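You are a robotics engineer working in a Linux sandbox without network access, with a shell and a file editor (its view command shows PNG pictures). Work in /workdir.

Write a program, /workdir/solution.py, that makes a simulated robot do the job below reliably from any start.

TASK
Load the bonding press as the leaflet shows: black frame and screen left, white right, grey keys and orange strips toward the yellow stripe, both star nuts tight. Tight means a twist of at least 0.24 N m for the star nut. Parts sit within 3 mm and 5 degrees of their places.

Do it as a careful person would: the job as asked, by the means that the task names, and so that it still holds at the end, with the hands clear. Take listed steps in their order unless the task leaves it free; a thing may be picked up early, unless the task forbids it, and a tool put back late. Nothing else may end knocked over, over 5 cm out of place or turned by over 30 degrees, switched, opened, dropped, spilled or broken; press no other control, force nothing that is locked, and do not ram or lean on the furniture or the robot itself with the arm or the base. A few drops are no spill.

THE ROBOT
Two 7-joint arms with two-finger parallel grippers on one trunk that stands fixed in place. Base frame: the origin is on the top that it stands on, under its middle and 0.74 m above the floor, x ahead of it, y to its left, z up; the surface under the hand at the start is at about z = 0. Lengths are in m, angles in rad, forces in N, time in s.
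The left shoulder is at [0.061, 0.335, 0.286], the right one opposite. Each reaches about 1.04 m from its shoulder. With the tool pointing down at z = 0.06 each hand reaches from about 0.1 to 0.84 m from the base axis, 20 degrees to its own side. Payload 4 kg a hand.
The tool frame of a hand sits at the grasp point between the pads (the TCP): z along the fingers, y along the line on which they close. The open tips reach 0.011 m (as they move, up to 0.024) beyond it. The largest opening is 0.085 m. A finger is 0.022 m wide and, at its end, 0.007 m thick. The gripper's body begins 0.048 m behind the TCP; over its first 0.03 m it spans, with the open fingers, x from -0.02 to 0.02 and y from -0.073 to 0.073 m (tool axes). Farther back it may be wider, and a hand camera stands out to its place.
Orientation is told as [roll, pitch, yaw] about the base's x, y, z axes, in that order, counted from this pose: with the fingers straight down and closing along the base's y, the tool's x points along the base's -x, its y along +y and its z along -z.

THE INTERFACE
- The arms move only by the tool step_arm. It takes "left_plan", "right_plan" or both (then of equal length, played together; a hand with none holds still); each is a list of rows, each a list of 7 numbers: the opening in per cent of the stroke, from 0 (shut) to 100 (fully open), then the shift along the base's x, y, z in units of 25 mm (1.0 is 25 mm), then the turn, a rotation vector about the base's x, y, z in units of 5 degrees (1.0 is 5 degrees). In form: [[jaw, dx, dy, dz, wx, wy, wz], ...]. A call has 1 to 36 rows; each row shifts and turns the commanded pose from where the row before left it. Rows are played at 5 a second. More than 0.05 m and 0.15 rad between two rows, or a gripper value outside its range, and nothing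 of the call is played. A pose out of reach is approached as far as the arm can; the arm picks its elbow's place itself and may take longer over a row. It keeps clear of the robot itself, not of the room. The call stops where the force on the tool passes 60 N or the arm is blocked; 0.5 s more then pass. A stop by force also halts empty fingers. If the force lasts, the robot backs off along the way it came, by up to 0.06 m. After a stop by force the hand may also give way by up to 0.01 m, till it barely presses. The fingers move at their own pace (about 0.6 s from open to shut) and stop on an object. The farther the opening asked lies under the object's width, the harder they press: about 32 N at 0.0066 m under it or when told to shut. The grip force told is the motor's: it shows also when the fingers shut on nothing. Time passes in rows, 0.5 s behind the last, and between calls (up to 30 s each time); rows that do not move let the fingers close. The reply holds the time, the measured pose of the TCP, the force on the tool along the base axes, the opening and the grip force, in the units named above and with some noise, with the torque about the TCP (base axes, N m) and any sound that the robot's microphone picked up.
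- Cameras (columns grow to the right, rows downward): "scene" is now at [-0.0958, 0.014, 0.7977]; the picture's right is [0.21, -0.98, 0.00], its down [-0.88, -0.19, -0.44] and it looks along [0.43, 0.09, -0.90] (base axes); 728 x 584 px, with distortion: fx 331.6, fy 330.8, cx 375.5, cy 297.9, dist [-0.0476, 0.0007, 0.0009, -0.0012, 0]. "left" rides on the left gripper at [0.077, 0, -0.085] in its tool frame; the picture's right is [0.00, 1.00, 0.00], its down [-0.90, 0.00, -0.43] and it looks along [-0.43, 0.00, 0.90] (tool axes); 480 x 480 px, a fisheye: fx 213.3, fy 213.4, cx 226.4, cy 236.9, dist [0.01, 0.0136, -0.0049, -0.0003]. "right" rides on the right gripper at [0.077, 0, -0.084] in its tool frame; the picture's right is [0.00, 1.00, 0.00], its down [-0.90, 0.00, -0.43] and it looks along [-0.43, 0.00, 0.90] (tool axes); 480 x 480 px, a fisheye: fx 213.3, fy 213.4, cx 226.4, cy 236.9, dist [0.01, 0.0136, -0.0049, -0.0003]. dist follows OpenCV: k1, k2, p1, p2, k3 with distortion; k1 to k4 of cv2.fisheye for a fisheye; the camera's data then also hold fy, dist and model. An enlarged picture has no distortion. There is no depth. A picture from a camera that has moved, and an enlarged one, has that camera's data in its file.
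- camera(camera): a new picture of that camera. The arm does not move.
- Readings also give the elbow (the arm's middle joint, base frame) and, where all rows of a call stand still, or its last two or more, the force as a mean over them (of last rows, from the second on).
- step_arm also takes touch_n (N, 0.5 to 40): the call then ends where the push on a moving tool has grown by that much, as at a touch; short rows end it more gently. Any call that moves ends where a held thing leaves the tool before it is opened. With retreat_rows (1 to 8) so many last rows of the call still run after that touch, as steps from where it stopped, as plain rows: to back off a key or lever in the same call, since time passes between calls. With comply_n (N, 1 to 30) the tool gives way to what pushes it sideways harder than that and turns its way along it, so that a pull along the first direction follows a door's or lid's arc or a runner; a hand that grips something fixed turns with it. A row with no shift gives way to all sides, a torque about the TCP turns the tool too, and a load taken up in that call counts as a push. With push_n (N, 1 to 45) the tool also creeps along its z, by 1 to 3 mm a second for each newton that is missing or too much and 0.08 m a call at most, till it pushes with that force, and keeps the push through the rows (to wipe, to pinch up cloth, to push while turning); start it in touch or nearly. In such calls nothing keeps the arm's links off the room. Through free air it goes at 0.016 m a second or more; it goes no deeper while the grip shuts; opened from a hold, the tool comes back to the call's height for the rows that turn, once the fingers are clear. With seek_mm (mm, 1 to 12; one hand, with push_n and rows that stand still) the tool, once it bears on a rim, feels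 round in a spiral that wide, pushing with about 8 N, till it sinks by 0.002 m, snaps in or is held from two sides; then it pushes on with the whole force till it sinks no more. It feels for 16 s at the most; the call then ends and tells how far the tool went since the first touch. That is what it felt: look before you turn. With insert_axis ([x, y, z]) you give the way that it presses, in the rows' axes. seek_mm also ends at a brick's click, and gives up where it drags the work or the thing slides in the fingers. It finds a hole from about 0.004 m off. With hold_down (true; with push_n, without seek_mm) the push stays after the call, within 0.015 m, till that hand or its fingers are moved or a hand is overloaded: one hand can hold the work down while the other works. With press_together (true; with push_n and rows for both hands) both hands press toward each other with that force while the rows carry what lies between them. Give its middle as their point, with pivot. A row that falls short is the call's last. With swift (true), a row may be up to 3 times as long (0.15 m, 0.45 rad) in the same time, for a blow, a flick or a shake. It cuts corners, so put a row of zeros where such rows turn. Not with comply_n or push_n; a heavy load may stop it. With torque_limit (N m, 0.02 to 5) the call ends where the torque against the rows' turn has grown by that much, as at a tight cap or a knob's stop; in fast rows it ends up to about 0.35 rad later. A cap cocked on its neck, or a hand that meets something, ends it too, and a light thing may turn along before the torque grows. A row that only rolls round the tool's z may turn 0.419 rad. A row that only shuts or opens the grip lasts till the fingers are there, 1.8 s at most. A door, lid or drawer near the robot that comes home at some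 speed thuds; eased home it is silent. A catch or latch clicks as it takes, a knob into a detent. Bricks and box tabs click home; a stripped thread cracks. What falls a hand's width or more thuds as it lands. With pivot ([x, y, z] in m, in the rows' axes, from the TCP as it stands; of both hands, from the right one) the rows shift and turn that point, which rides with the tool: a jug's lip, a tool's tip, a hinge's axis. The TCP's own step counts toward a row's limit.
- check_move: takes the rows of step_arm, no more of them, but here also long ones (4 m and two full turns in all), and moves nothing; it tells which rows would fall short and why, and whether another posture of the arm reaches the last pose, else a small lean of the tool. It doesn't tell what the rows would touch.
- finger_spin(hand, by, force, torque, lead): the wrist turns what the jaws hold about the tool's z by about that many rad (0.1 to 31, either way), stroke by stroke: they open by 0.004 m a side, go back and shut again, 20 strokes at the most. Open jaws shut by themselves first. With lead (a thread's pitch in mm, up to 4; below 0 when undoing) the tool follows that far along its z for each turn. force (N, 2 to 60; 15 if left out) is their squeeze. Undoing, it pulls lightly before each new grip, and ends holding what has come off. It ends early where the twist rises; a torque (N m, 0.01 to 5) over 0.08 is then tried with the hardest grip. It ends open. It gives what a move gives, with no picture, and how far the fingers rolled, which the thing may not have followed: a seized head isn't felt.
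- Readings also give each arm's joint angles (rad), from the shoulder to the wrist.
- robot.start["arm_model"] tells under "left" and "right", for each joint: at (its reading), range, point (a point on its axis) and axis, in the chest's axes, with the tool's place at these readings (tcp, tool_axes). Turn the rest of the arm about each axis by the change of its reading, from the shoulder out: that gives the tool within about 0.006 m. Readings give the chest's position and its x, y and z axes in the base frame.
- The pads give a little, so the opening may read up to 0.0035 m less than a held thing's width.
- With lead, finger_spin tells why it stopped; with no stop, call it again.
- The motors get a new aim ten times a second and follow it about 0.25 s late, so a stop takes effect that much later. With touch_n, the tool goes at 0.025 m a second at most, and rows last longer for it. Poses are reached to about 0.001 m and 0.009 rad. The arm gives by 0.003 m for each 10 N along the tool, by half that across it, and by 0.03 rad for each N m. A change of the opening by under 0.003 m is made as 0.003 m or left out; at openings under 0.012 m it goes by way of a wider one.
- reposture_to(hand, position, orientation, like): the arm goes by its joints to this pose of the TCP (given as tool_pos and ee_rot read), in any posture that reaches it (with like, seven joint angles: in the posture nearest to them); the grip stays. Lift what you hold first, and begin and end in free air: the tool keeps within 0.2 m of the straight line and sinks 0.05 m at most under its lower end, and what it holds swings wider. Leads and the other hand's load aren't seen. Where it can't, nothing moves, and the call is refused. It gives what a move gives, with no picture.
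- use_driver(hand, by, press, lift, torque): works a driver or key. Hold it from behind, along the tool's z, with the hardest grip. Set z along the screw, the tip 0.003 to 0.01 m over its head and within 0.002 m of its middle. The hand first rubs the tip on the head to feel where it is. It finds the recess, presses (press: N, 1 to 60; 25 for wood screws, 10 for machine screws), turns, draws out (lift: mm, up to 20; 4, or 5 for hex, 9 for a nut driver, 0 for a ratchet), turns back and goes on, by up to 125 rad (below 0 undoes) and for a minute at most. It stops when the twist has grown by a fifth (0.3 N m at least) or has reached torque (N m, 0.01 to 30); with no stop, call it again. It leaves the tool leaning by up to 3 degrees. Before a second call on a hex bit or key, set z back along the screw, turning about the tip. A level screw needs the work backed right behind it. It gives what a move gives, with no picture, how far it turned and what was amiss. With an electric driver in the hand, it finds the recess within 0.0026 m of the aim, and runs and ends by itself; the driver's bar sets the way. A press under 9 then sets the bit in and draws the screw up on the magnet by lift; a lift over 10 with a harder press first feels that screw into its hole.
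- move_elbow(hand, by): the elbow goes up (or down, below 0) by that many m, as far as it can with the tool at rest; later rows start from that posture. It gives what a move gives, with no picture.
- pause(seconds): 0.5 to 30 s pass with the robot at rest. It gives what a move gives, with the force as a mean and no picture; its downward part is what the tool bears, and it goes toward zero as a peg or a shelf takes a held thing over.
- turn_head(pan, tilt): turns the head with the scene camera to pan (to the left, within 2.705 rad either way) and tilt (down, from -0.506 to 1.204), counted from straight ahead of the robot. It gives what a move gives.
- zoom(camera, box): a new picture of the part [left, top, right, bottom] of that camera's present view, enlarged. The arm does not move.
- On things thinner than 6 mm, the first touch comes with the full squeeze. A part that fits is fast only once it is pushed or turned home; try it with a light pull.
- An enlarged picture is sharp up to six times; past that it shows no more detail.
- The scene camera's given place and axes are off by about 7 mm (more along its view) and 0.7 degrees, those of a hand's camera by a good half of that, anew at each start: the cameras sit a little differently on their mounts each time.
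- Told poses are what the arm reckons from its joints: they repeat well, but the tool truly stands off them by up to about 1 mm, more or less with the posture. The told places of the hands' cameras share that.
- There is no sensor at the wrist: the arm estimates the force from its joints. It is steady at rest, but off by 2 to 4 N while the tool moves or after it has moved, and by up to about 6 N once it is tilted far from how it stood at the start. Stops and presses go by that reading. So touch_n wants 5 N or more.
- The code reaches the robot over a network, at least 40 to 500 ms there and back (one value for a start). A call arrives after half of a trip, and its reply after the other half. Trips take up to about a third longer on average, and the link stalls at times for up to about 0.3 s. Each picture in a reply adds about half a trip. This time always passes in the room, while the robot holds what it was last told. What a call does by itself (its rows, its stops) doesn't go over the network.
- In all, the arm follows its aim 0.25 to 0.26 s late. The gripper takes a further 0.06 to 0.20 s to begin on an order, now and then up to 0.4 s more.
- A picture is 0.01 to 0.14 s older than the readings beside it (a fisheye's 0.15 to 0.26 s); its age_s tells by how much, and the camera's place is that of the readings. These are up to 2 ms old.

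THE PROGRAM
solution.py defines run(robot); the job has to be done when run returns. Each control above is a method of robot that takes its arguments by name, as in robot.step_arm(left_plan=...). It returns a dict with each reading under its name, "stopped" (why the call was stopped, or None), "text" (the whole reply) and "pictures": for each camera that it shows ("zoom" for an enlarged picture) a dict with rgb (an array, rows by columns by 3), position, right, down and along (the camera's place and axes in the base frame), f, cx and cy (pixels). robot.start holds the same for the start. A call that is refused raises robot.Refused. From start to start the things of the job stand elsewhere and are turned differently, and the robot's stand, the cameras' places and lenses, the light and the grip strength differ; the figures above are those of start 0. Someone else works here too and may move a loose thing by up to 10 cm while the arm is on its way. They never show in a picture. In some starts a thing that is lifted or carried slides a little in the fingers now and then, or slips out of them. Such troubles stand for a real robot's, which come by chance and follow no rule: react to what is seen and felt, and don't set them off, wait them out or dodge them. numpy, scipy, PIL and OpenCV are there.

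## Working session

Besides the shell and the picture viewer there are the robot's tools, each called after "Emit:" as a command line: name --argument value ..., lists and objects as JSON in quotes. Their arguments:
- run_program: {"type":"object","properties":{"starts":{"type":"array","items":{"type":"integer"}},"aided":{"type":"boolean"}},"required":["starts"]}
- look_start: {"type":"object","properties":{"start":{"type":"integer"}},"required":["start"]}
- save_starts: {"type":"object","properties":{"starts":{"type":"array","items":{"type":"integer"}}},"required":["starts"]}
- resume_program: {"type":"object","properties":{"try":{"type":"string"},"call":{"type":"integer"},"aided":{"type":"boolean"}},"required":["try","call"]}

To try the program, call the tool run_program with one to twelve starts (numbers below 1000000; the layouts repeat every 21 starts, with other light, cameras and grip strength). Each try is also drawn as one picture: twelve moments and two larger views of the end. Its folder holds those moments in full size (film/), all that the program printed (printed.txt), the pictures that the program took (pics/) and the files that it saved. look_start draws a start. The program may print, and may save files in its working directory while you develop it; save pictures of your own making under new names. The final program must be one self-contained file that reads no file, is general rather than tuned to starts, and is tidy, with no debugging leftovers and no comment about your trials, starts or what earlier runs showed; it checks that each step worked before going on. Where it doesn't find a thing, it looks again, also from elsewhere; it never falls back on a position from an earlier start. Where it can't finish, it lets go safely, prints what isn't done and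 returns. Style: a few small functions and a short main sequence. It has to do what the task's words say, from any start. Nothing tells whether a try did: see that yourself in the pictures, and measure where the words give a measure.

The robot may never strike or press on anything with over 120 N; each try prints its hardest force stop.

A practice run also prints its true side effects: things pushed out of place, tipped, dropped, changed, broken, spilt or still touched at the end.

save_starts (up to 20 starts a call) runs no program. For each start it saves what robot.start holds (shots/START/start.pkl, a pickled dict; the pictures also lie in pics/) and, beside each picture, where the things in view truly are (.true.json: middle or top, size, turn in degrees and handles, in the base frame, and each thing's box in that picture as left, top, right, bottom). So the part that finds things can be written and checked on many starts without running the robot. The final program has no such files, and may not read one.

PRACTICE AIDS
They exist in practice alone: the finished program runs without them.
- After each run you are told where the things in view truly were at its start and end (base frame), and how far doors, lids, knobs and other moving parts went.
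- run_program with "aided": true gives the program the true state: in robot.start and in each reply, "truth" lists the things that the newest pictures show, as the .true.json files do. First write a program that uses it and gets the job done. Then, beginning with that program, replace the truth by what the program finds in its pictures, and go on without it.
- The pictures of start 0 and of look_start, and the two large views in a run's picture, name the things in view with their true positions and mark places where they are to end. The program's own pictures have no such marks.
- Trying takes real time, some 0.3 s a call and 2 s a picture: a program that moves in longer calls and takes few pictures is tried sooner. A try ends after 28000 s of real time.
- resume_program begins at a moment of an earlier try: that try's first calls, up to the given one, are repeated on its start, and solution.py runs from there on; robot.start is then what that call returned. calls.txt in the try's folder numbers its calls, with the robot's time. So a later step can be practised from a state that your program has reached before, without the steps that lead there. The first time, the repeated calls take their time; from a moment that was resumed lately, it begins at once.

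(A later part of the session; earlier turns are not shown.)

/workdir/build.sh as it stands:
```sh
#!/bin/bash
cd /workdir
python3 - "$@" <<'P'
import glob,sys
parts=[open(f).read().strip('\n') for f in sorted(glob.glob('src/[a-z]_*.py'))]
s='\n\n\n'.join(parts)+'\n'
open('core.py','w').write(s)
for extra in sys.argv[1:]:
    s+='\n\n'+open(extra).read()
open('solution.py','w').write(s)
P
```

```bash
cd /workdir && cat src/e_job.py
```

```text
# ---------------------------------------------------------------- the bench

BENCH = (20, 520, -780, 780)            # where parts may lie
TOP = (pose(), (-200, 900, -900, 900, -50, -3))
CARTONS = (252, 460, -700, 700, 0, 106) # room left for what stands behind the press
LEAFLET = (0, 200, -240, 240, 0, 300)
STUDS = [(-8, 8, y - 8, y + 8, 0, 87) for y in (POST, -POST)]
REST = (-66, 66, -46, 46, 0, 8)         # the piece of a ribbed rest that lies under a part


class GiveUp(Exception):
    pass


@dataclass(eq=False)
class Part:
    kind: Kind
    T: np.ndarray
    match: float = 1            # how well it matched when it was found
    side: int = None            # once it sits in the press: 1 left, -1 right, 0 across
    offset: np.ndarray = None   # and its pose in the press's frame


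@dataclass
class Plan:
    cost: float
    arm: Arm = None
    grip: np.ndarray = None     # the tool's pose in the part's frame
    place: np.ndarray = None    # where the part goes, in the press's frame
    manner: str = "carry"       # or "drag" under the fingertips, or "right" where it lies


class Bench:
    """The two arms and what they have seen."""

    def __init__(self, robot):
        self.robot, self.arms = robot, [Arm(robot, "left"), Arm(robot, "right")]
        self.press, self.parts, self.vacant, self.rests = pose(260), [], [], []
        self.head = pose()      # takes the head camera from its told pose to its true one
        self.fixed = [(pose(x, y, 0, yaw), (-47, 47, -19, 19, 0, top)) for yaw in (0, 45, 90, 135)
                      for x, y, top in [(0, 0, 800), *((*arm.shoulder[:2], 340) for arm in self.arms)]]

    def loose(self, kind):
        return [part for part in self.parts if part.kind is kind and part.side is None]

    def seated(self, *kinds):
        return [part for part in self.parts if part.kind in kinds and part.side is not None]

    def solids(self, but=None):
        return [box for part in self.parts if part is not but for box in solid(part.kind, part.T)]

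    def obstacles(self, but):
        return [*self.solids(but), *solid(PRESS, self.press), *self.rests, (self.press, CARTONS)]

    def leaflet(self):
        return [(self.press @ pose(185, pitch=27), LEAFLET)]

    def park(self, arm):
        rest = pose(320, self.press[1, 3] + arm.sign * 490, 250, 180) @ DOWN
        return arm.at(rest) or arm.travel(rest, 180)

    def use(self, arm):
        """Parks the other arm, or both."""
        for other in self.arms:
            if other is not arm and not (self.park(other) or self.park(other)):
                raise GiveUp(f"the {other.name} arm can't get out of the way")


# ---------------------------------------------------------------- finding things

def level(T, z=None):
    x, y, height, yaw, _, _ = unpose(T)
    return pose(x, y, height if z is None else z, yaw)


def first_good(fitter, T, shifts):
    """Fits from the expected pose and, while that doesn't match well, from the shifted ones."""
    best = fitter(T)
    for shift in shifts:
        if best[1] > .72:
            break
        other = fitter(T @ pose(*shift))
        best = other if other[1] > best[1] + .08 else best
    return best


def settle(view, kind, T, rise=1.5):
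    """Fits a thing that lies near T, most likely level."""
    def fitter(T):
        flat = fit([view], kind, level(T), (10, 10, rise, 8, .15, .15))
        tilted = fit([view], kind, T, (10, 10, 5, 8, 6, 6)) if flat[1] < .85 else flat
        return tilted if tilted[1] > flat[1] + .15 else flat

    turn = np.degrees(8 / kind.hull[:, 0].max())
    shifts = [(x, y, 0, yaw) for x, y, yaw in itertools.product((0, 7, -7), (0, 7, -7), (0, turn, -turn))]
    return first_good(fitter, T, shifts[1:])


def detect(bench, arm, wide, kind, area=BENCH, heights=None, want=1):
    """Things of a kind, not known so far, in the picture of a hand's camera, or of the head's if
    arm is None. Each one that is spotted is confirmed in an enlargement."""
    def new(T):
        ray = (T - wide.T)[:3, 3]
        alike = [part.T for part in bench.parts + found if part.kind.noun == kind.noun]
        return (all(norm(np.cross(ray, (other - wide.T)[:3, 3])) > 25 * norm(ray) for other in alike)
                and (kind.store or not bench.rests or gap(solid(kind, T), bench.rests) > -4))

    found, rise = [], 3 if arm else 10
    guesses = [fit([wide], kind, T, (30, 30, rise, 15, .3, .3))
               for z in heights or [kind.store] for T in spot(wide, kind, area, z, 5)]
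    for T, match in sorted((guess for guess in guesses if new(guess[0])), key=lambda guess: -guess[1])[:want + 3]:
        if match > .3 and len(found) < want and new(T):
            points = surround(kind, T, 12)
            close = arm.view(zoom=points) if arm else View(enlarge(bench.robot, "scene", wide, points), wide.T)
            T, match = settle(close, kind, T, rise)
            if match > .62 and new(T):
                found.append(Part(kind, T, match))
    return found


def overview(bench, arm):
    if arm:
        return arm.view()
    picture = bench.robot.camera(camera="scene")["pictures"]["scene"]
    return View(picture, bench.head @ told_camera(picture))


def find_press(bench):
    for pan in (0, .4, -.4):
        bench.robot.turn_head(pan=pan, tilt=1.1)
        for press in detect(bench, None, overview(bench, None), PRESS, (150, 420, -400, 400)):
            return press.T
    raise GiveUp("the press wasn't found")


def press_sights(bench, arm):
    """Pictures of the press from three sides, each with the tool's pose and where the press's edges show."""
    bench.use(arm)
    sights, middle = [], bench.press[:2, 3]
    bearing = np.degrees(np.arctan2(*(middle - arm.shoulder[:2])[::-1]))
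    for swivel in (90, 180, 270, 135, 225):
        if len(sights) < 3 and arm.travel(pose(*middle, 190, bearing + swivel) @ pose(x=15) @ DOWN):
            view, near = arm.view(), np.repeat(middle, 2) + [-40, 40, -40, 40]
            guesses = [T for z in (-12, -6, 0, 6, 12) for T in spot(view, PRESS, near, z, 1)]
            T, _ = max((fit([view], PRESS, T, (10, 10, 8, 3, .02, .02)) for T in guesses), key=lambda f: f[1])
            T, match = fit([view], PRESS, T, (3, 3, 3, 1, .5, .5), 2)
            if match > .72:
                sights.append((arm, view, arm.T, view.project(apply(T, PRESS.edges[::4, :3]))))
    if len(sights) < 2:
        raise GiveUp(f"the {arm.name} camera doesn't show the press")
    return sights


def calibrate(bench):
    """Finds the press's pose and the cameras' true seats on the hands."""
    def unpack(x):
        mounts = {arm: arm.mount @ pose(*shift) for arm, shift in zip(bench.arms, x[3:].reshape(2, 6))}
        return bench.press @ pose(x[0], x[1], 0, x[2]), mounts

    def misses(x):
        press, mounts = unpack(x)
        for arm, view, tool, _ in sights:
            view.T = tool @ mounts[arm]
        points = apply(press, PRESS.edges[::4, :3])
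        return np.concatenate([(view.project(points) - uv).ravel() for _, view, _, uv in sights]
                              + [x[3:] / np.tile([4, 4, 4, .4, .4, .4], 2)])

    sights = [sight for arm in bench.arms for sight in press_sights(bench, arm)]
    bench.press, mounts = unpack(least_squares(misses, np.zeros(15)).x)
    for arm in bench.arms:
        arm.mount = mounts[arm]


def lookouts(bench):
    """Brings one camera after the other to where it sees the bench. Yields its arm, or None for the head."""
    for x, aside, swivel in ((300, 250, 180), (320, 490, 180), (330, 0, 180), (250, 520, 100), (380, 300, 260)):
        for arm in bench.arms:
            bench.use(arm)
            y = bench.press[1, 3] + arm.sign * aside
            bearing = np.degrees(np.arctan2(y - arm.shoulder[1], x - arm.shoulder[0]))
            if arm.travel(pose(x, y, 230, bearing + swivel) @ DOWN):
                yield arm
        if aside == 250:
            bench.use(None)
            yield None


def survey(bench, needed):
    """Looks around until as many things of each kind are known as the list holds."""
    for arm in lookouts(bench):
        wide = overview(bench, arm)
        for kind in dict.fromkeys(needed):
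            missing = needed.count(kind) - len(bench.loose(kind))
            if missing:
                bench.parts += detect(bench, arm, wide, kind, want=missing)
                bench.rests = [(level(part.T, 0), REST) for part in bench.parts if part.kind.store]
        if len(bench.parts) == len(needed):
            return


def search(bench, kind, arm=None):
    """Looks again for a part that has left its place: around the given hand first, then from elsewhere."""
    def places():
        if arm and arm.travel(raised(arm.aim, 210 - arm.aim[2, 3])):
            yield arm, np.repeat(arm.T[:2, 3], 2) + [-170, 170, -170, 170]
        for other in lookouts(bench):
            yield other, BENCH
    for eye, area in places():
        wide = overview(bench, eye)
        found = [part for form in ([NUT, UPTURNED_NUT] if kind is NUT else [kind])
                 for part in detect(bench, eye, wide, form, area, (0, 14, 30, 45, 65))]
        if found:
            bench.parts.append(max(found, key=lambda part: part.match))
            return bench.parts[-1]
    raise GiveUp(f"the {kind.name} wasn't found")


# ---------------------------------------------------------------- choosing a grip

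DETOUR = 20                             # what it costs to set a part down on the way


def leaning(kind, tilt, height):
    """The tool's pose in a part's frame with the fingertips' lower corner at that height."""
    corner = 11 * np.sin(np.radians(tilt))
    return pose(-corner, 0, height + abs(corner), 0, tilt) @ pose(z=tip_reach(kind.width)) @ DOWN


def grips(kind, T, upright):
    """The tool's poses in the frame of a part that lies at T, with their costs, the plainest first."""
    height, found = max(kind.tips, -.3 - T[2, 3]), []
    for yaw, tilt, shift in itertools.product(range(0, 360, min(kind.turn, 180)), range(-55, 56, 5), (0, -1, 1)):
        if not (upright and tilt or shift and not kind.slide):
            found.append((abs(tilt) * (.8 if kind.store else .4) + 6 * abs(shift),
                          pose(yaw=yaw) @ pose(shift * kind.slide) @ leaning(kind, tilt, height)))
    return sorted(found, key=lambda grip: grip[0])


def stance_cost(bench, arm, T, opening, solids):
    """What speaks against working at this tool pose; infinite where the arm can't."""
    room = min(arm.posture(T)[1], arm.posture(raised(T, TRAVEL - T[2, 3]))[1])
    across = arm.sign * (bench.press[1, 3] - T[1, 3])
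    if room < 0 or across > 290:
        return np.inf
    hand = hand_solid(T, opening)
    forearm = norm(arm.shoulder[:2] + np.outer(np.linspace(0, 1, 20), arm.wrist(T)[:2]), axis=1).min()
    body = min(gap(hand, bench.fixed), forearm - 90)
    if body < 10:
        return np.inf
    things, leaflet = gap(hand, [*solids, TOP]), gap(hand, bench.leaflet())
    return (12 * (1 - room) + max(across, 0) / 40 + max(40 - body, 0) / 2
            + 3 * max(1.5 - things, 0) + 20 * (things < 0) + max(-leaflet, 0) / 2)


def choose(bench, part, start, end, failed=(), limit=np.inf):
    """The best arm and grip with which to take the part from start to end, if they cost less than the limit."""
    kind, solids, best = part.kind, bench.obstacles(but=part), Plan(limit)
    for (cost, grip), arm in itertools.product(grips(kind, start, kind is NUT and end[2, 3] > PLATE), bench.arms):
        if cost >= best.cost:
            break
        cost += stance_cost(bench, arm, start @ grip, kind.width + 10, solids)
        cost += sum(4 + 8 * np.allclose(plan.grip[:3, 1], grip[:3, 1]) for plan in failed if plan.arm is arm)
        for T in [end @ pose(yaw=turn) for turn in range(0, 360, kind.turn) if cost < best.cost]:
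            swing = abs(arm.posture(T @ grip)[0][6] - arm.posture(start @ grip)[0][6])
            total = cost + swing + stance_cost(bench, arm, T @ grip, kind.width + 6, solids)
            if total < best.cost:
                best = Plan(total, arm, grip, inv(bench.press) @ T)
    return best


def choose_drag(bench, part, T, limit):
    """The best arm and touch with which to slide the part to T, if they cost less than the limit."""
    solids, best = bench.obstacles(but=part), Plan(limit)
    top = max(z1 for x0, x1, y0, y1, _, z1 in part.kind.boxes if x0 < 0 < x1 and y0 < 0 < y1)
    for tilt, yaw, arm in itertools.product((0, 20, -20), range(0, 360, 30), bench.arms):
        touch = pose(0, 0, top + 11 * np.sin(np.radians(abs(tilt))), yaw, tilt) @ pose(z=tip_reach(0)) @ DOWN
        cost = abs(tilt) * .4
        for end in (part.T, T):
            cost += stance_cost(bench, arm, end @ touch, 0, solids) / 2 if cost < best.cost else 0
        if cost < best.cost:
            best = Plan(cost, arm, touch, inv(bench.press) @ T, "drag")
    return best


def quarter_turns(T):
    """The two strokes that right a nut lying on its head at T, by way of its rim. Gives for each
    the width that is gripped, first the hub's and then the star's, and the tool's poses before and after."""
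    star = [T @ pose(z=z, pitch=pitch) for z, pitch in ((6.1, 180), (17, 90), (13.5, 0))]
    for width, tips, before, after in zip((17.5, 38), ((-8, 0, 20.2), (-4.2, 0, 12.8)), star, star[1:]):
        take = T @ pose(*tips, 0, 45) @ pose(z=tip_reach(width)) @ DOWN
        yield width, take, after @ inv(before) @ take


def choose_righting(bench, part, T, limit):
    """The best arm and direction with which to right an upturned nut at T, if they cost less than the limit."""
    solids, best = bench.obstacles(but=part), Plan(limit)
    for yaw, arm in itertools.product(range(30, 360, 60), bench.arms if T[2, 3] < 5 else ()):
        spot = level(T, 0) @ pose(yaw=yaw)
        (_, take, _), (_, _, give) = quarter_turns(spot)
        stances = [take, spot @ pose(z=35) @ DOWN, give]
        cost = sum(stance_cost(bench, arm, stance, 48, solids) for stance in stances) / 2
        if cost < best.cost and np.ptp([arm.posture(stance)[0][6] for stance in stances]) < 2.5:
            best = Plan(cost, arm, inv(level(T, 0)) @ take, inv(bench.press) @ spot, "right")
    return best


def route(bench, part, place, failed):
    """The next leg of a part's way: to its place, or to a spot where it can be gripped better."""
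    def last_leg(T, failed=(), limit=np.inf):
        if kind is UPTURNED_NUT:
            return choose_righting(bench, part, T, limit)
        return choose(bench, part, T, seat, failed, limit)

    kind, solids, seat = part.kind, bench.obstacles(but=part), bench.press @ place
    best = last_leg(part.T, failed)
    least = best.cost
    spots = [seat @ pose(yaw=180)] if kind in FRAMES else []
    spots += [T for T in bench.vacant if gap(solid(kind, T), solids) > 20 and apart(part.T, seat) > 4]
    spots = [(T, False) for T in spots if apart(T, part.T) > 30]
    if kind.noun != "nut" and part.T[2, 3] < 5:
        shifted = [pose(yaw=yaw) @ pose(25, yaw=-yaw) @ part.T for yaw in range(0, 360, 45)]
< truncated lines 322-327 >
...part, T, limit) if drag else choose(bench, part, part.T, T, failed, limit)
            if leg.arm:
                best, least = leg, DETOUR + leg.cost + onward.cost
    if not best.arm:
        raise GiveUp(f"no arm reaches the {kind.name}")
    return best


# ---------------------------------------------------------------- taking and setting down

def look_at(bench, arm, part):
    """Measures a part where it should be. Gives the picture, or None if the part isn't there."""
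    kind = part.kind
    walls = [box for mould in bench.seated(MOULD) for box in solid(MOULD, mould.T)[1:]]
    view = arm.view([(bench.press, box) for box in STUDS]) if kind is BAR else arm.view(walls, surround(kind, part.T, 20))
    T, match = settle(view, kind, part.T)
    if match < .5:
        return None
    part.T = T
    return view


def approach(bench, part, plan):
    """Brings the fingertips just over the part. Gives "there", "missed", or "moved" or "gone"
    if the part wasn't where expected."""
    arm, kind, expected = plan.arm, part.kind, part.T
    bench.use(arm)
    arm.opening = min(kind.width + 24, STROKE)
    if not arm.travel(raised(part.T @ plan.grip, 75)):
        return "missed"
    for clear in (kind.hull[:, 2].max() - kind.tips + 8, 0):
        if part.T[2, 3] < 4:
            part.T = level(part.T, 0)
        if not look_at(bench, arm, part):
            return "gone"
        if apart(part.T, expected) > 12:
            return "moved"
        if clear:
            arm.opening = kind.width + 10
            if not arm.line(raised(part.T @ plan.grip, clear), 4, touch_n=12):
                return "missed"
    return "there"


def lower(arm, goal):
    """Lowers the empty hand. Tells whether it got to the goal."""
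    arm.line(raised(goal, arm.aim[2, 3] - goal[2, 3] - 2))
    for push in (9, 14):
        if arm.T[2, 3] - goal[2, 3] > .7:
            arm.line(goal, 1.5, touch_n=push)
    return arm.T[2, 3] - goal[2, 3] < 2.5


def grasp(arm, kind, goal):
    """Tells whether the part was got between the fingers."""
    if not lower(arm, goal):
        return False
    arm.jaws(kind.width - kind.pinch)
    if arm.holds(kind):
        return True
    arm.jaws(kind.width + 10)
    return False


def drag(bench, part, plan):
    """Slides a part over the bench under the shut fingers. Tells whether the hand went all the way."""
    arm, goal = plan.arm, bench.press @ plan.place
    arm.jaws(0)
    done = lower(arm, part.T @ plan.grip)
    if done:
        arm.line(raised(arm.T, -4), 1)
        arm.line(raised(goal @ plan.grip, arm.aim[2, 3] - (goal @ plan.grip)[2, 3]), 2)
        part.T = level(arm.T @ inv(plan.grip), 0)
    arm.line(raised(arm.aim, 30), 5)
    return done


def right(part, plan):
    """Turns an upturned nut over where it lies. Tells whether both strokes were made."""
    arm, spot = plan.arm, level(part.T, 0) @ pose(yaw=unpose(plan.grip @ DOWN)[3])
    for width, take, give in quarter_turns(spot):
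        arm.line(raised(take, 25))
        lower(arm, take)
        arm.jaws(width - 8)
        held = arm.squeeze > 4 and abs(arm.width - width) < 6
        held = held and arm.line(raised(take, 20), 5) and arm.line(raised(give, 20))
        if held:
            arm.line(raised(give, -1), 1, touch_n=9)
        arm.jaws(48)
        arm.line(raised(arm.aim, 25), 5)
        if not held:
            return False
    part.kind, part.T = NUT, spot @ pose(yaw=30)
    return True


def in_hand(arm, kind, held):
    """Measures how the part lies in the fingers. Gives its pose in the tool's frame, and the pictures."""
    T = arm.T @ held
    outline = surround(kind, T, 20)
    if kind is BAR:
        outline = apply(T @ pose(np.sign(held[0, 0]) * 110), corners((-40, 40, -30, 30, 0, 12)))
    views = [arm.view(zoom=outline), arm.view()]
    shifts = [(x, 0, z, 0, pitch) for x, z, pitch in itertools.product((0, 6, -6), (0, -4), (0, 6, -6, 14, -14))][1:]
    leeway = (8, .7, 1.5, 4 if kind.noun == "nut" else .7, 4, .7)
    T, match = first_good(lambda T: fit(views if kind is BAR else views[:1], kind, T, leeway), T, shifts)
    return inv(arm.T) @ T if match > .45 else held, views


def sight(bench, arm, views):
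    """The press as this arm sees it from where it is now."""
    for view in views:
        view.solids = bench.solids() + hand_solid(arm.T, arm.width)
    model = PRESS_WITH_MOULDS if len(bench.seated(MOULD)) == 2 else PRESS
    T, match = fit(views, model, bench.press, (1.5, 1.5, .5, .4, .05, .05), 2.5)
    return T if match > .25 else bench.press


def spiral(arm, centre, radius):
    """Feels round the centre, inward from the radius."""
    turns = [pose(radius * t * np.cos(20 * t), radius * t * np.sin(20 * t)) for t in np.linspace(1, .15, 32)]
    arm.play([centre, *(shift @ centre for shift in turns), centre])


def bear_down(arm, goal):
    """Lowers the tool until it bears, and feels round under a light push if that comes too soon.
    Tells whether it got down to the goal."""
    arm.line(raised(goal, -2), 1, touch_n=9)
    if arm.T[2, 3] - goal[2, 3] > 1.5:
        spiral(arm, raised(goal, arm.T[2, 3] - goal[2, 3] - 3), 2.5)
        arm.line(raised(goal, -2), 1, touch_n=9)
    return arm.T[2, 3] - goal[2, 3] < 2.5


def ferry(bench, arm, part, goal):
    """Carries the held part to the goal no higher than it takes to clear things, and round
    a post if that keeps it lower. Tells whether it got there."""
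    def clear(T):
        load = solid(part.kind, T @ held) + hand_solid(T, arm.width)
        return gap(load, solids) > 12 and stance_cost(bench, arm, T, arm.width, solids) < np.inf

    def course(vias):
        stops = [raised(arm.aim, goal[2, 3] - arm.aim[2, 3]), *vias, goal]
        poses = stops[:1] + [T for a, b in zip(stops, stops[1:]) for T in arm.way(a, b)]
        needs = np.array([next((dz for dz in lifts if clear(raised(T, dz))), lifts[-1]) for T in poses])
        rows = np.arange(len(poses))
        ramp = (needs - 22 * np.maximum(abs(rows - rows[:, None]) - 1, 0)).max(axis=1)
        return max(*needs, 0) + len(poses) / 10, [raised(T, dz) for T, dz in zip(poses, ramp)]

    held, solids = inv(arm.T) @ part.T, bench.obstacles(but=part) + bench.leaflet()
    lifts = np.linspace(40, 100, 11) - (goal @ held)[2, 3]
    start, end = (apply(inv(bench.press), T[:3, 3]) for T in (part.T, goal @ held))
    detours = [[pose(*bench.press[:3, :3] @ [x - end[0], y * np.sign(start[1]) - end[1], 0]) @ goal for y in (175, 70)]
               for x in (95, -95)]
    _, poses = min(map(course, [[], *detours]), key=lambda option: option[0])
    if not (arm.line(poses[0]) and arm.play(poses[1:])):
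        return False
    return arm.line(goal) if arm.poised(poses[-1]) else arm.travel(goal, goal[2, 3] + lifts[-1])


def set_in(bench, arm, part, place):
    """Carries the held part over a place in the press's frame and lowers it until it bears.
    Tells whether it went down as far as it should."""
    kind, held = part.kind, inv(arm.T) @ part.T
    early = kind.early if place[2, 3] > PLATE else max(0, -kind.tips)
    down = ferry(bench, arm, part, raised(bench.press @ place @ inv(held), kind.entry + 22))
    for nudge in ((0, 0), (0, 0), (1, 0), (-1, 0), (0, 1), (0, -1)) if down else ():
        for clear in (5, 2):
            if not arm.holds(kind):
                return False
            held, views = in_hand(arm, kind, held)
            part.T = arm.T @ held
            goal = sight(bench, arm, views) @ place @ pose(*nudge) @ inv(held)
            arm.line(raised(goal, kind.entry + clear), 5)
        down = arm.holds(kind) and bear_down(arm, raised(goal, early))
        if down:
            break
        arm.line(raised(goal, kind.entry + 8), 5)
    part.T = arm.T @ held
    return down and arm.holds(kind)


def back_off(arm, kind):
    arm.line(raised(arm.aim, 25), 5)
    arm.opening = min(kind.width + 24, STROKE)
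    arm.line(raised(arm.aim, 35))


def carry(bench, part, plan):
    """Sets a held part down as planned, or else back where it was. Tells whether it went as planned."""
    arm, origin = plan.arm, inv(bench.press) @ part.T
    done = set_in(bench, arm, part, plan.place)
    if not done and arm.holds(part.kind) and not set_in(bench, arm, part, origin) and arm.holds(part.kind):
        arm.line(raised(arm.aim, -part.T[2, 3]), 2, touch_n=9)
    return done


# ---------------------------------------------------------------- the steps

PITCH, TWIST = 1.25, .45                # of the studs' thread in mm; in N m, to which the nuts are tightened
SIDES = {1: "left", -1: "right", 0: "across"}
FRAMES, SCREENS = (BLACK_FRAME, WHITE_FRAME), (BLACK_SCREEN, WHITE_SCREEN)
STEPS = [(MOULD, 1), (MOULD, -1), (BLACK_FRAME, 1), (WHITE_FRAME, -1), (BLACK_SCREEN, 1), (WHITE_SCREEN, -1),
         (PAD, 1), (PAD, -1), (BLOCK, 1), (BLOCK, -1), (BAR, 0), (NUT, 1), (NUT, -1)]


def seat_of(bench, kind, side):
    """A part's place in the press's frame. A screen follows its frame."""
    if kind in SCREENS:
        return next(level(frame.offset, kind.seat) for frame in bench.seated(*FRAMES) if frame.side == side)
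    return pose(0, side * (POST if kind is NUT else NEST), kind.seat, 90 * (kind is BAR))


def resists(arm, nut):
    """Turns the nut on with the hardest grip. Tells whether the fingers slid over it instead."""
    def look():
        view = arm.view(zoom=surround(NUT, nut.T, 15))
        fits = [fit([view], NUT, nut.T @ pose(yaw=yaw), (3, 3, 3, 10, .2, .2)) for yaw in range(0, 60, 12)]
        nut.T, match = max(fits, key=lambda f: f[1])
        return unpose(nut.T)[3] if match > .4 else np.nan

    arm.opening = NUT.width + 14
    arm.line(arm.aim @ pose(yaw=-arm.sign * np.degrees(arm.joints[6]) * .9))
    before = look()
    for _ in range(3):
        arm.jaws(0)
        gripped = arm.holds(NUT)
        turned = arm.play([arm.aim @ pose(yaw=yaw) for yaw in range(2, 31, 2)])
        arm.jaws(NUT.width + 14)
        before, moved = look(), before
        if gripped and turned and abs(wrap(before - moved, 60)) < 5:
            return True
    return False


def tighten(arm, nut):
    """Runs the nut down its stud. Tells whether it is tight."""
    nut.T = level(nut.T, NUT.seat)
    for call in range(6):
        arm.take(arm.robot.finger_spin(hand=arm.name, by=31, force=15, torque=TWIST, lead=PITCH))
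        if (arm.reply["stopped"] or call > 2) and resists(arm, nut):
            return True
    return False


def inspect(bench, arm, part, place):
    """Looks at a part under the hand. Gives "seated", "astray" or "gone"."""
    view = look_at(bench, arm, part)
    if not view:
        return "gone"
    turn = unpose(inv(bench.press @ place) @ part.T)[3]
    alike = part.T @ pose(yaw=wrap(turn, part.kind.turn) - turn)
    part.offset = inv(sight(bench, arm, [view, arm.view()])) @ alike
    off = unpose(inv(place) @ part.offset)
    true = part.kind is NUT or abs(off[3]) < 3 and norm(off[4:]) < 2
    return "seated" if true and norm(off[:2]) < 2 and abs(off[2]) < 2.5 else "astray"


def near(bench, part, place):
    """Whether the part lies about where it belongs, however it is turned."""
    seat = bench.press @ place
    return apart(part.T, seat) < 4 and abs(part.T[2, 3] - seat[2, 3]) < 4 + part.kind.early and lean(part.T) < 4


def finish(bench, part, plan, place):
    """Inspects a part. A screen is rubbed into its frame with the shut fingertips."""
    arm, kind = plan.arm, part.kind
    outcome = inspect(bench, arm, part, place)
    if kind in SCREENS and outcome != "gone" and near(bench, part, place):
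        touch = raised(part.T @ plan.grip @ pose(z=tip_reach(kind.width) - tip_reach(0)), 4 - kind.tips)
        arm.jaws(0)
        arm.line(raised(touch, 6))
        arm.line(raised(touch, -2.5), 1, touch_n=12)
        spiral(arm, arm.aim, 4)
        back_off(arm, kind)
        outcome = inspect(bench, arm, part, place)
    return outcome


def move(bench, part, plan, place):
    """One leg of a part's way. Gives "seated" once it is in its place, or what came of it instead."""
    arm, kind = plan.arm, part.kind
    outcome = approach(bench, part, plan)
    if outcome != "there":
        return outcome
    if plan.manner != "carry":
        done = drag(bench, part, plan) if plan.manner == "drag" else right(part, plan)
        return "moved" if done else "missed"
    there = near(bench, part, place)
    if there and kind is not NUT and finish(bench, part, plan, place) == "seated":
        return "seated"
    if not grasp(arm, kind, part.T @ plan.grip):
        return "missed"
    on_stud = there and kind is NUT or carry(bench, part, plan) and kind is NUT and apart(plan.place, place) < 1
    held = arm.holds(kind)
    tight = on_stud and tighten(arm, part)
    arm.jaws(kind.width + 8)
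    back_off(arm, kind)
    outcome = finish(bench, part, plan, place) if held else "gone"
    return "missed" if outcome == "seated" and kind is NUT and not tight else outcome


def install(bench, kind, side):
    """Brings one part to its place on the left (1) or right (-1) side of the press."""
    place = seat_of(bench, kind, side)
    part = max(bench.loose(kind) or [search(bench, kind)], key=lambda part: side * part.T[1, 3])
    failed = []
    for _ in range(12):
        plan = route(bench, part, place, failed)
        outcome = move(bench, part, plan, place)
        if outcome == "seated":
            part.side, part.T = side, bench.press @ place
            return
        if outcome == "gone":
            bench.parts.remove(part)
            part = search(bench, kind, plan.arm)
        elif outcome == "missed":
            failed.append(plan)
    raise GiveUp(f"the {kind.name} can't be brought to its place")


def prepare(bench):
    for arm in bench.arms:
        arm.line(pose(min(arm.T[0, 3], 400), arm.T[1, 3], 340) @ DOWN)
        arm.reposture(pose(320, arm.sign * 420, 300, 180) @ DOWN)
    seen = find_press(bench)
    bench.press = level(seen, 0)
    calibrate(bench)
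    bench.head = bench.press @ inv(seen)
    survey(bench, [kind for kind, _ in STEPS])
    bench.vacant = ([level(part.T, 0) for part in bench.parts if part.kind in (MOULD, BLOCK)]
                    + [bench.press @ pose(135, y, 0, 90) for y in (-90, 0, 90)])


def withdraw(bench):
    """Sets down whatever is still held and takes both hands away."""
    for arm in bench.arms:
        if arm.squeeze > 4 and arm.width > 10:
            arm.line(raised(arm.aim, 20 - arm.aim[2, 3]), 2, touch_n=9)
            arm.jaws(arm.width + 10)
    for arm in bench.arms:
        bench.park(arm)


def run(robot):
    bench, todo = Bench(robot), list(STEPS)
    try:
        prepare(bench)
        while todo:
            install(bench, *todo[0])
            todo.pop(0)
        print("The press is loaded and both nuts are tight.")
    except (GiveUp, robot.Refused) as reason:
        print(f"Stopped: {reason}. Not done:", ", ".join(f"{kind.name} ({SIDES[side]})" for kind, side in todo))
    withdraw(bench)
```

```bash
cd /workdir && sed -n 312,335p src/e_job.py && ./build.sh dev.py && python3 -c "import ast;ast.parse(open('solution.py').read())" && cat ed.py && cat lg.py
```

```text
        return choose(bench, part, T, seat, failed, limit)

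    kind, solids, seat = part.kind, bench.obstacles(but=part), bench.press @ place
    best = last_leg(part.T, failed)
    least = best.cost
    spots = [seat @ pose(yaw=180)] if kind in FRAMES else []
    spots += [T for T in bench.vacant if gap(solid(kind, T), solids) > 20 and apart(part.T, seat) > 4]
    spots = [(T, False) for T in spots if apart(T, part.T) > 30]
    if kind.noun != "nut" and part.T[2, 3] < 5:
        shifted = [pose(yaw=yaw) @ pose(25, yaw=-yaw) @ part.T for yaw in range(0, 360, 45)]
        spots += [(T, True) for T in shifted if gap(solid(kind, T), solids) > 8]
    for T, drag in spots:
        onward = last_leg(T, limit=least - DETOUR)
        if onward.arm:
            limit = least - DETOUR - onward.cost
            leg = choose_drag(bench, part, T, limit) if drag else choose(bench, part, part.T, T, failed, limit)
            if leg.arm:
                best, least = leg, DETOUR + leg.cost + onward.cost
    if not best.arm:
        raise GiveUp(f"no arm reaches the {kind.name}")
    return best


# ---------------------------------------------------------------- taking and setting down
def sub(path, old, new):
    s=open(path).read(); assert s.count(old)==1, (path, old[:80], s.count(old))
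    open(path,'w').write(s.replace(old,new))
def func(path, name, new):
    import re
    s=open(path).read()
    m=re.search(r'^def '+name+r'\(.*?(?=^\S|\Z)', s[:], re.S|re.M) 
    a=s.index('\ndef '+name+'(')+1
    m=re.search(r'\n\n\n(?=\S)', s[a:]); b=a+m.start()+1 if m else len(s)
    if new.strip(): open(path,'w').write(s[:a]+new.strip('\n')+'\n'+s[b:])
    else: open(path,'w').write(s[:a]+s[b+2:])
A,B,C,D,E=('src/'+n for n in ('a_geom.py','b_parts.py','c_vision.py','d_arm.py','e_job.py'))
import pickle, sys, cv2, numpy as np
from core import *
import core
np.set_printoptions(precision=2, suppress=True, linewidth=200)
KINDS={k.name:k for k in vars(core).values() if isinstance(k,Kind)}
def load(run):
    import glob
    d=sorted(glob.glob(f'runs/{run}*'))[0]
    return pickle.load(open(d+'/log.pkl','rb'))
def getview(L,i):
    p=L['pics'][i]
    return View({**p['lens'],'rgb':cv2.imdecode(p['lens']['rgb'],1)},p['T'],p['solids'])
def overlay(v,items,s=2,gain=1.0):
    im=cv2.resize(np.clip(v.lens['rgb']*gain,0,255).astype(np.uint8),None,fx=s,fy=s,interpolation=cv2.INTER_CUBIC)
    for kind,T in items:
        e=find_edges(v,kind,T,.6)
        if e is None: continue
        pts,ac,off,sc,st=e
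        uv=v.project(apply(T,pts))
        for (u,w),o,c,t in zip(uv,off,sc,st):
            ok=abs(o)<max(.8,.3*c) and t>kind.contrast*.7
            cv2.circle(im,(int(round((u+.5)*s-.5)),int(round((w+.5)*s-.5))),1,(0,255,0) if ok else (255,0,255),-1)
    return im
def best(L,i):
    out={}
    for f in L['fits']:
        if i in f['v'] and (f['kind'] not in out or f['q']>out[f['kind']]['q']): out[f['kind']]=f
    return out
def tile(ims,cols,name):
    h=max(i.shape[0] for i in ims); w=max(i.shape[1] for i in ims)
    rows=(len(ims)+cols-1)//cols
    M=np.zeros((rows*h,cols*w,3),np.uint8)
    for k,im in enumerate(ims): M[k//cols*h:k//cols*h+im.shape[0],k%cols*w:k%cols*w+im.shape[1]]=im
    cv2.imwrite('view/'+name+'.png',M[...,::-1])
if __name__=='__main__':
    run,name,cols,s,ov=sys.argv[1:6]; L=load(run); ims=[]
    for i in map(int,sys.argv[6:]):
        v=getview(L,i); b=best(L,i)
        im=overlay(v,[(KINDS[k],f['T']) for k,f in b.items()] if int(ov) else [],float(s))
        cv2.putText(im,f"#{i} "+" ".join(f"{k} {f['q']:.2f}" for k,f in b.items())[:50],(5,16),0,.5,(255,255,0),1)
        ims.append(im)
    tile(ims,int(cols),name)
```

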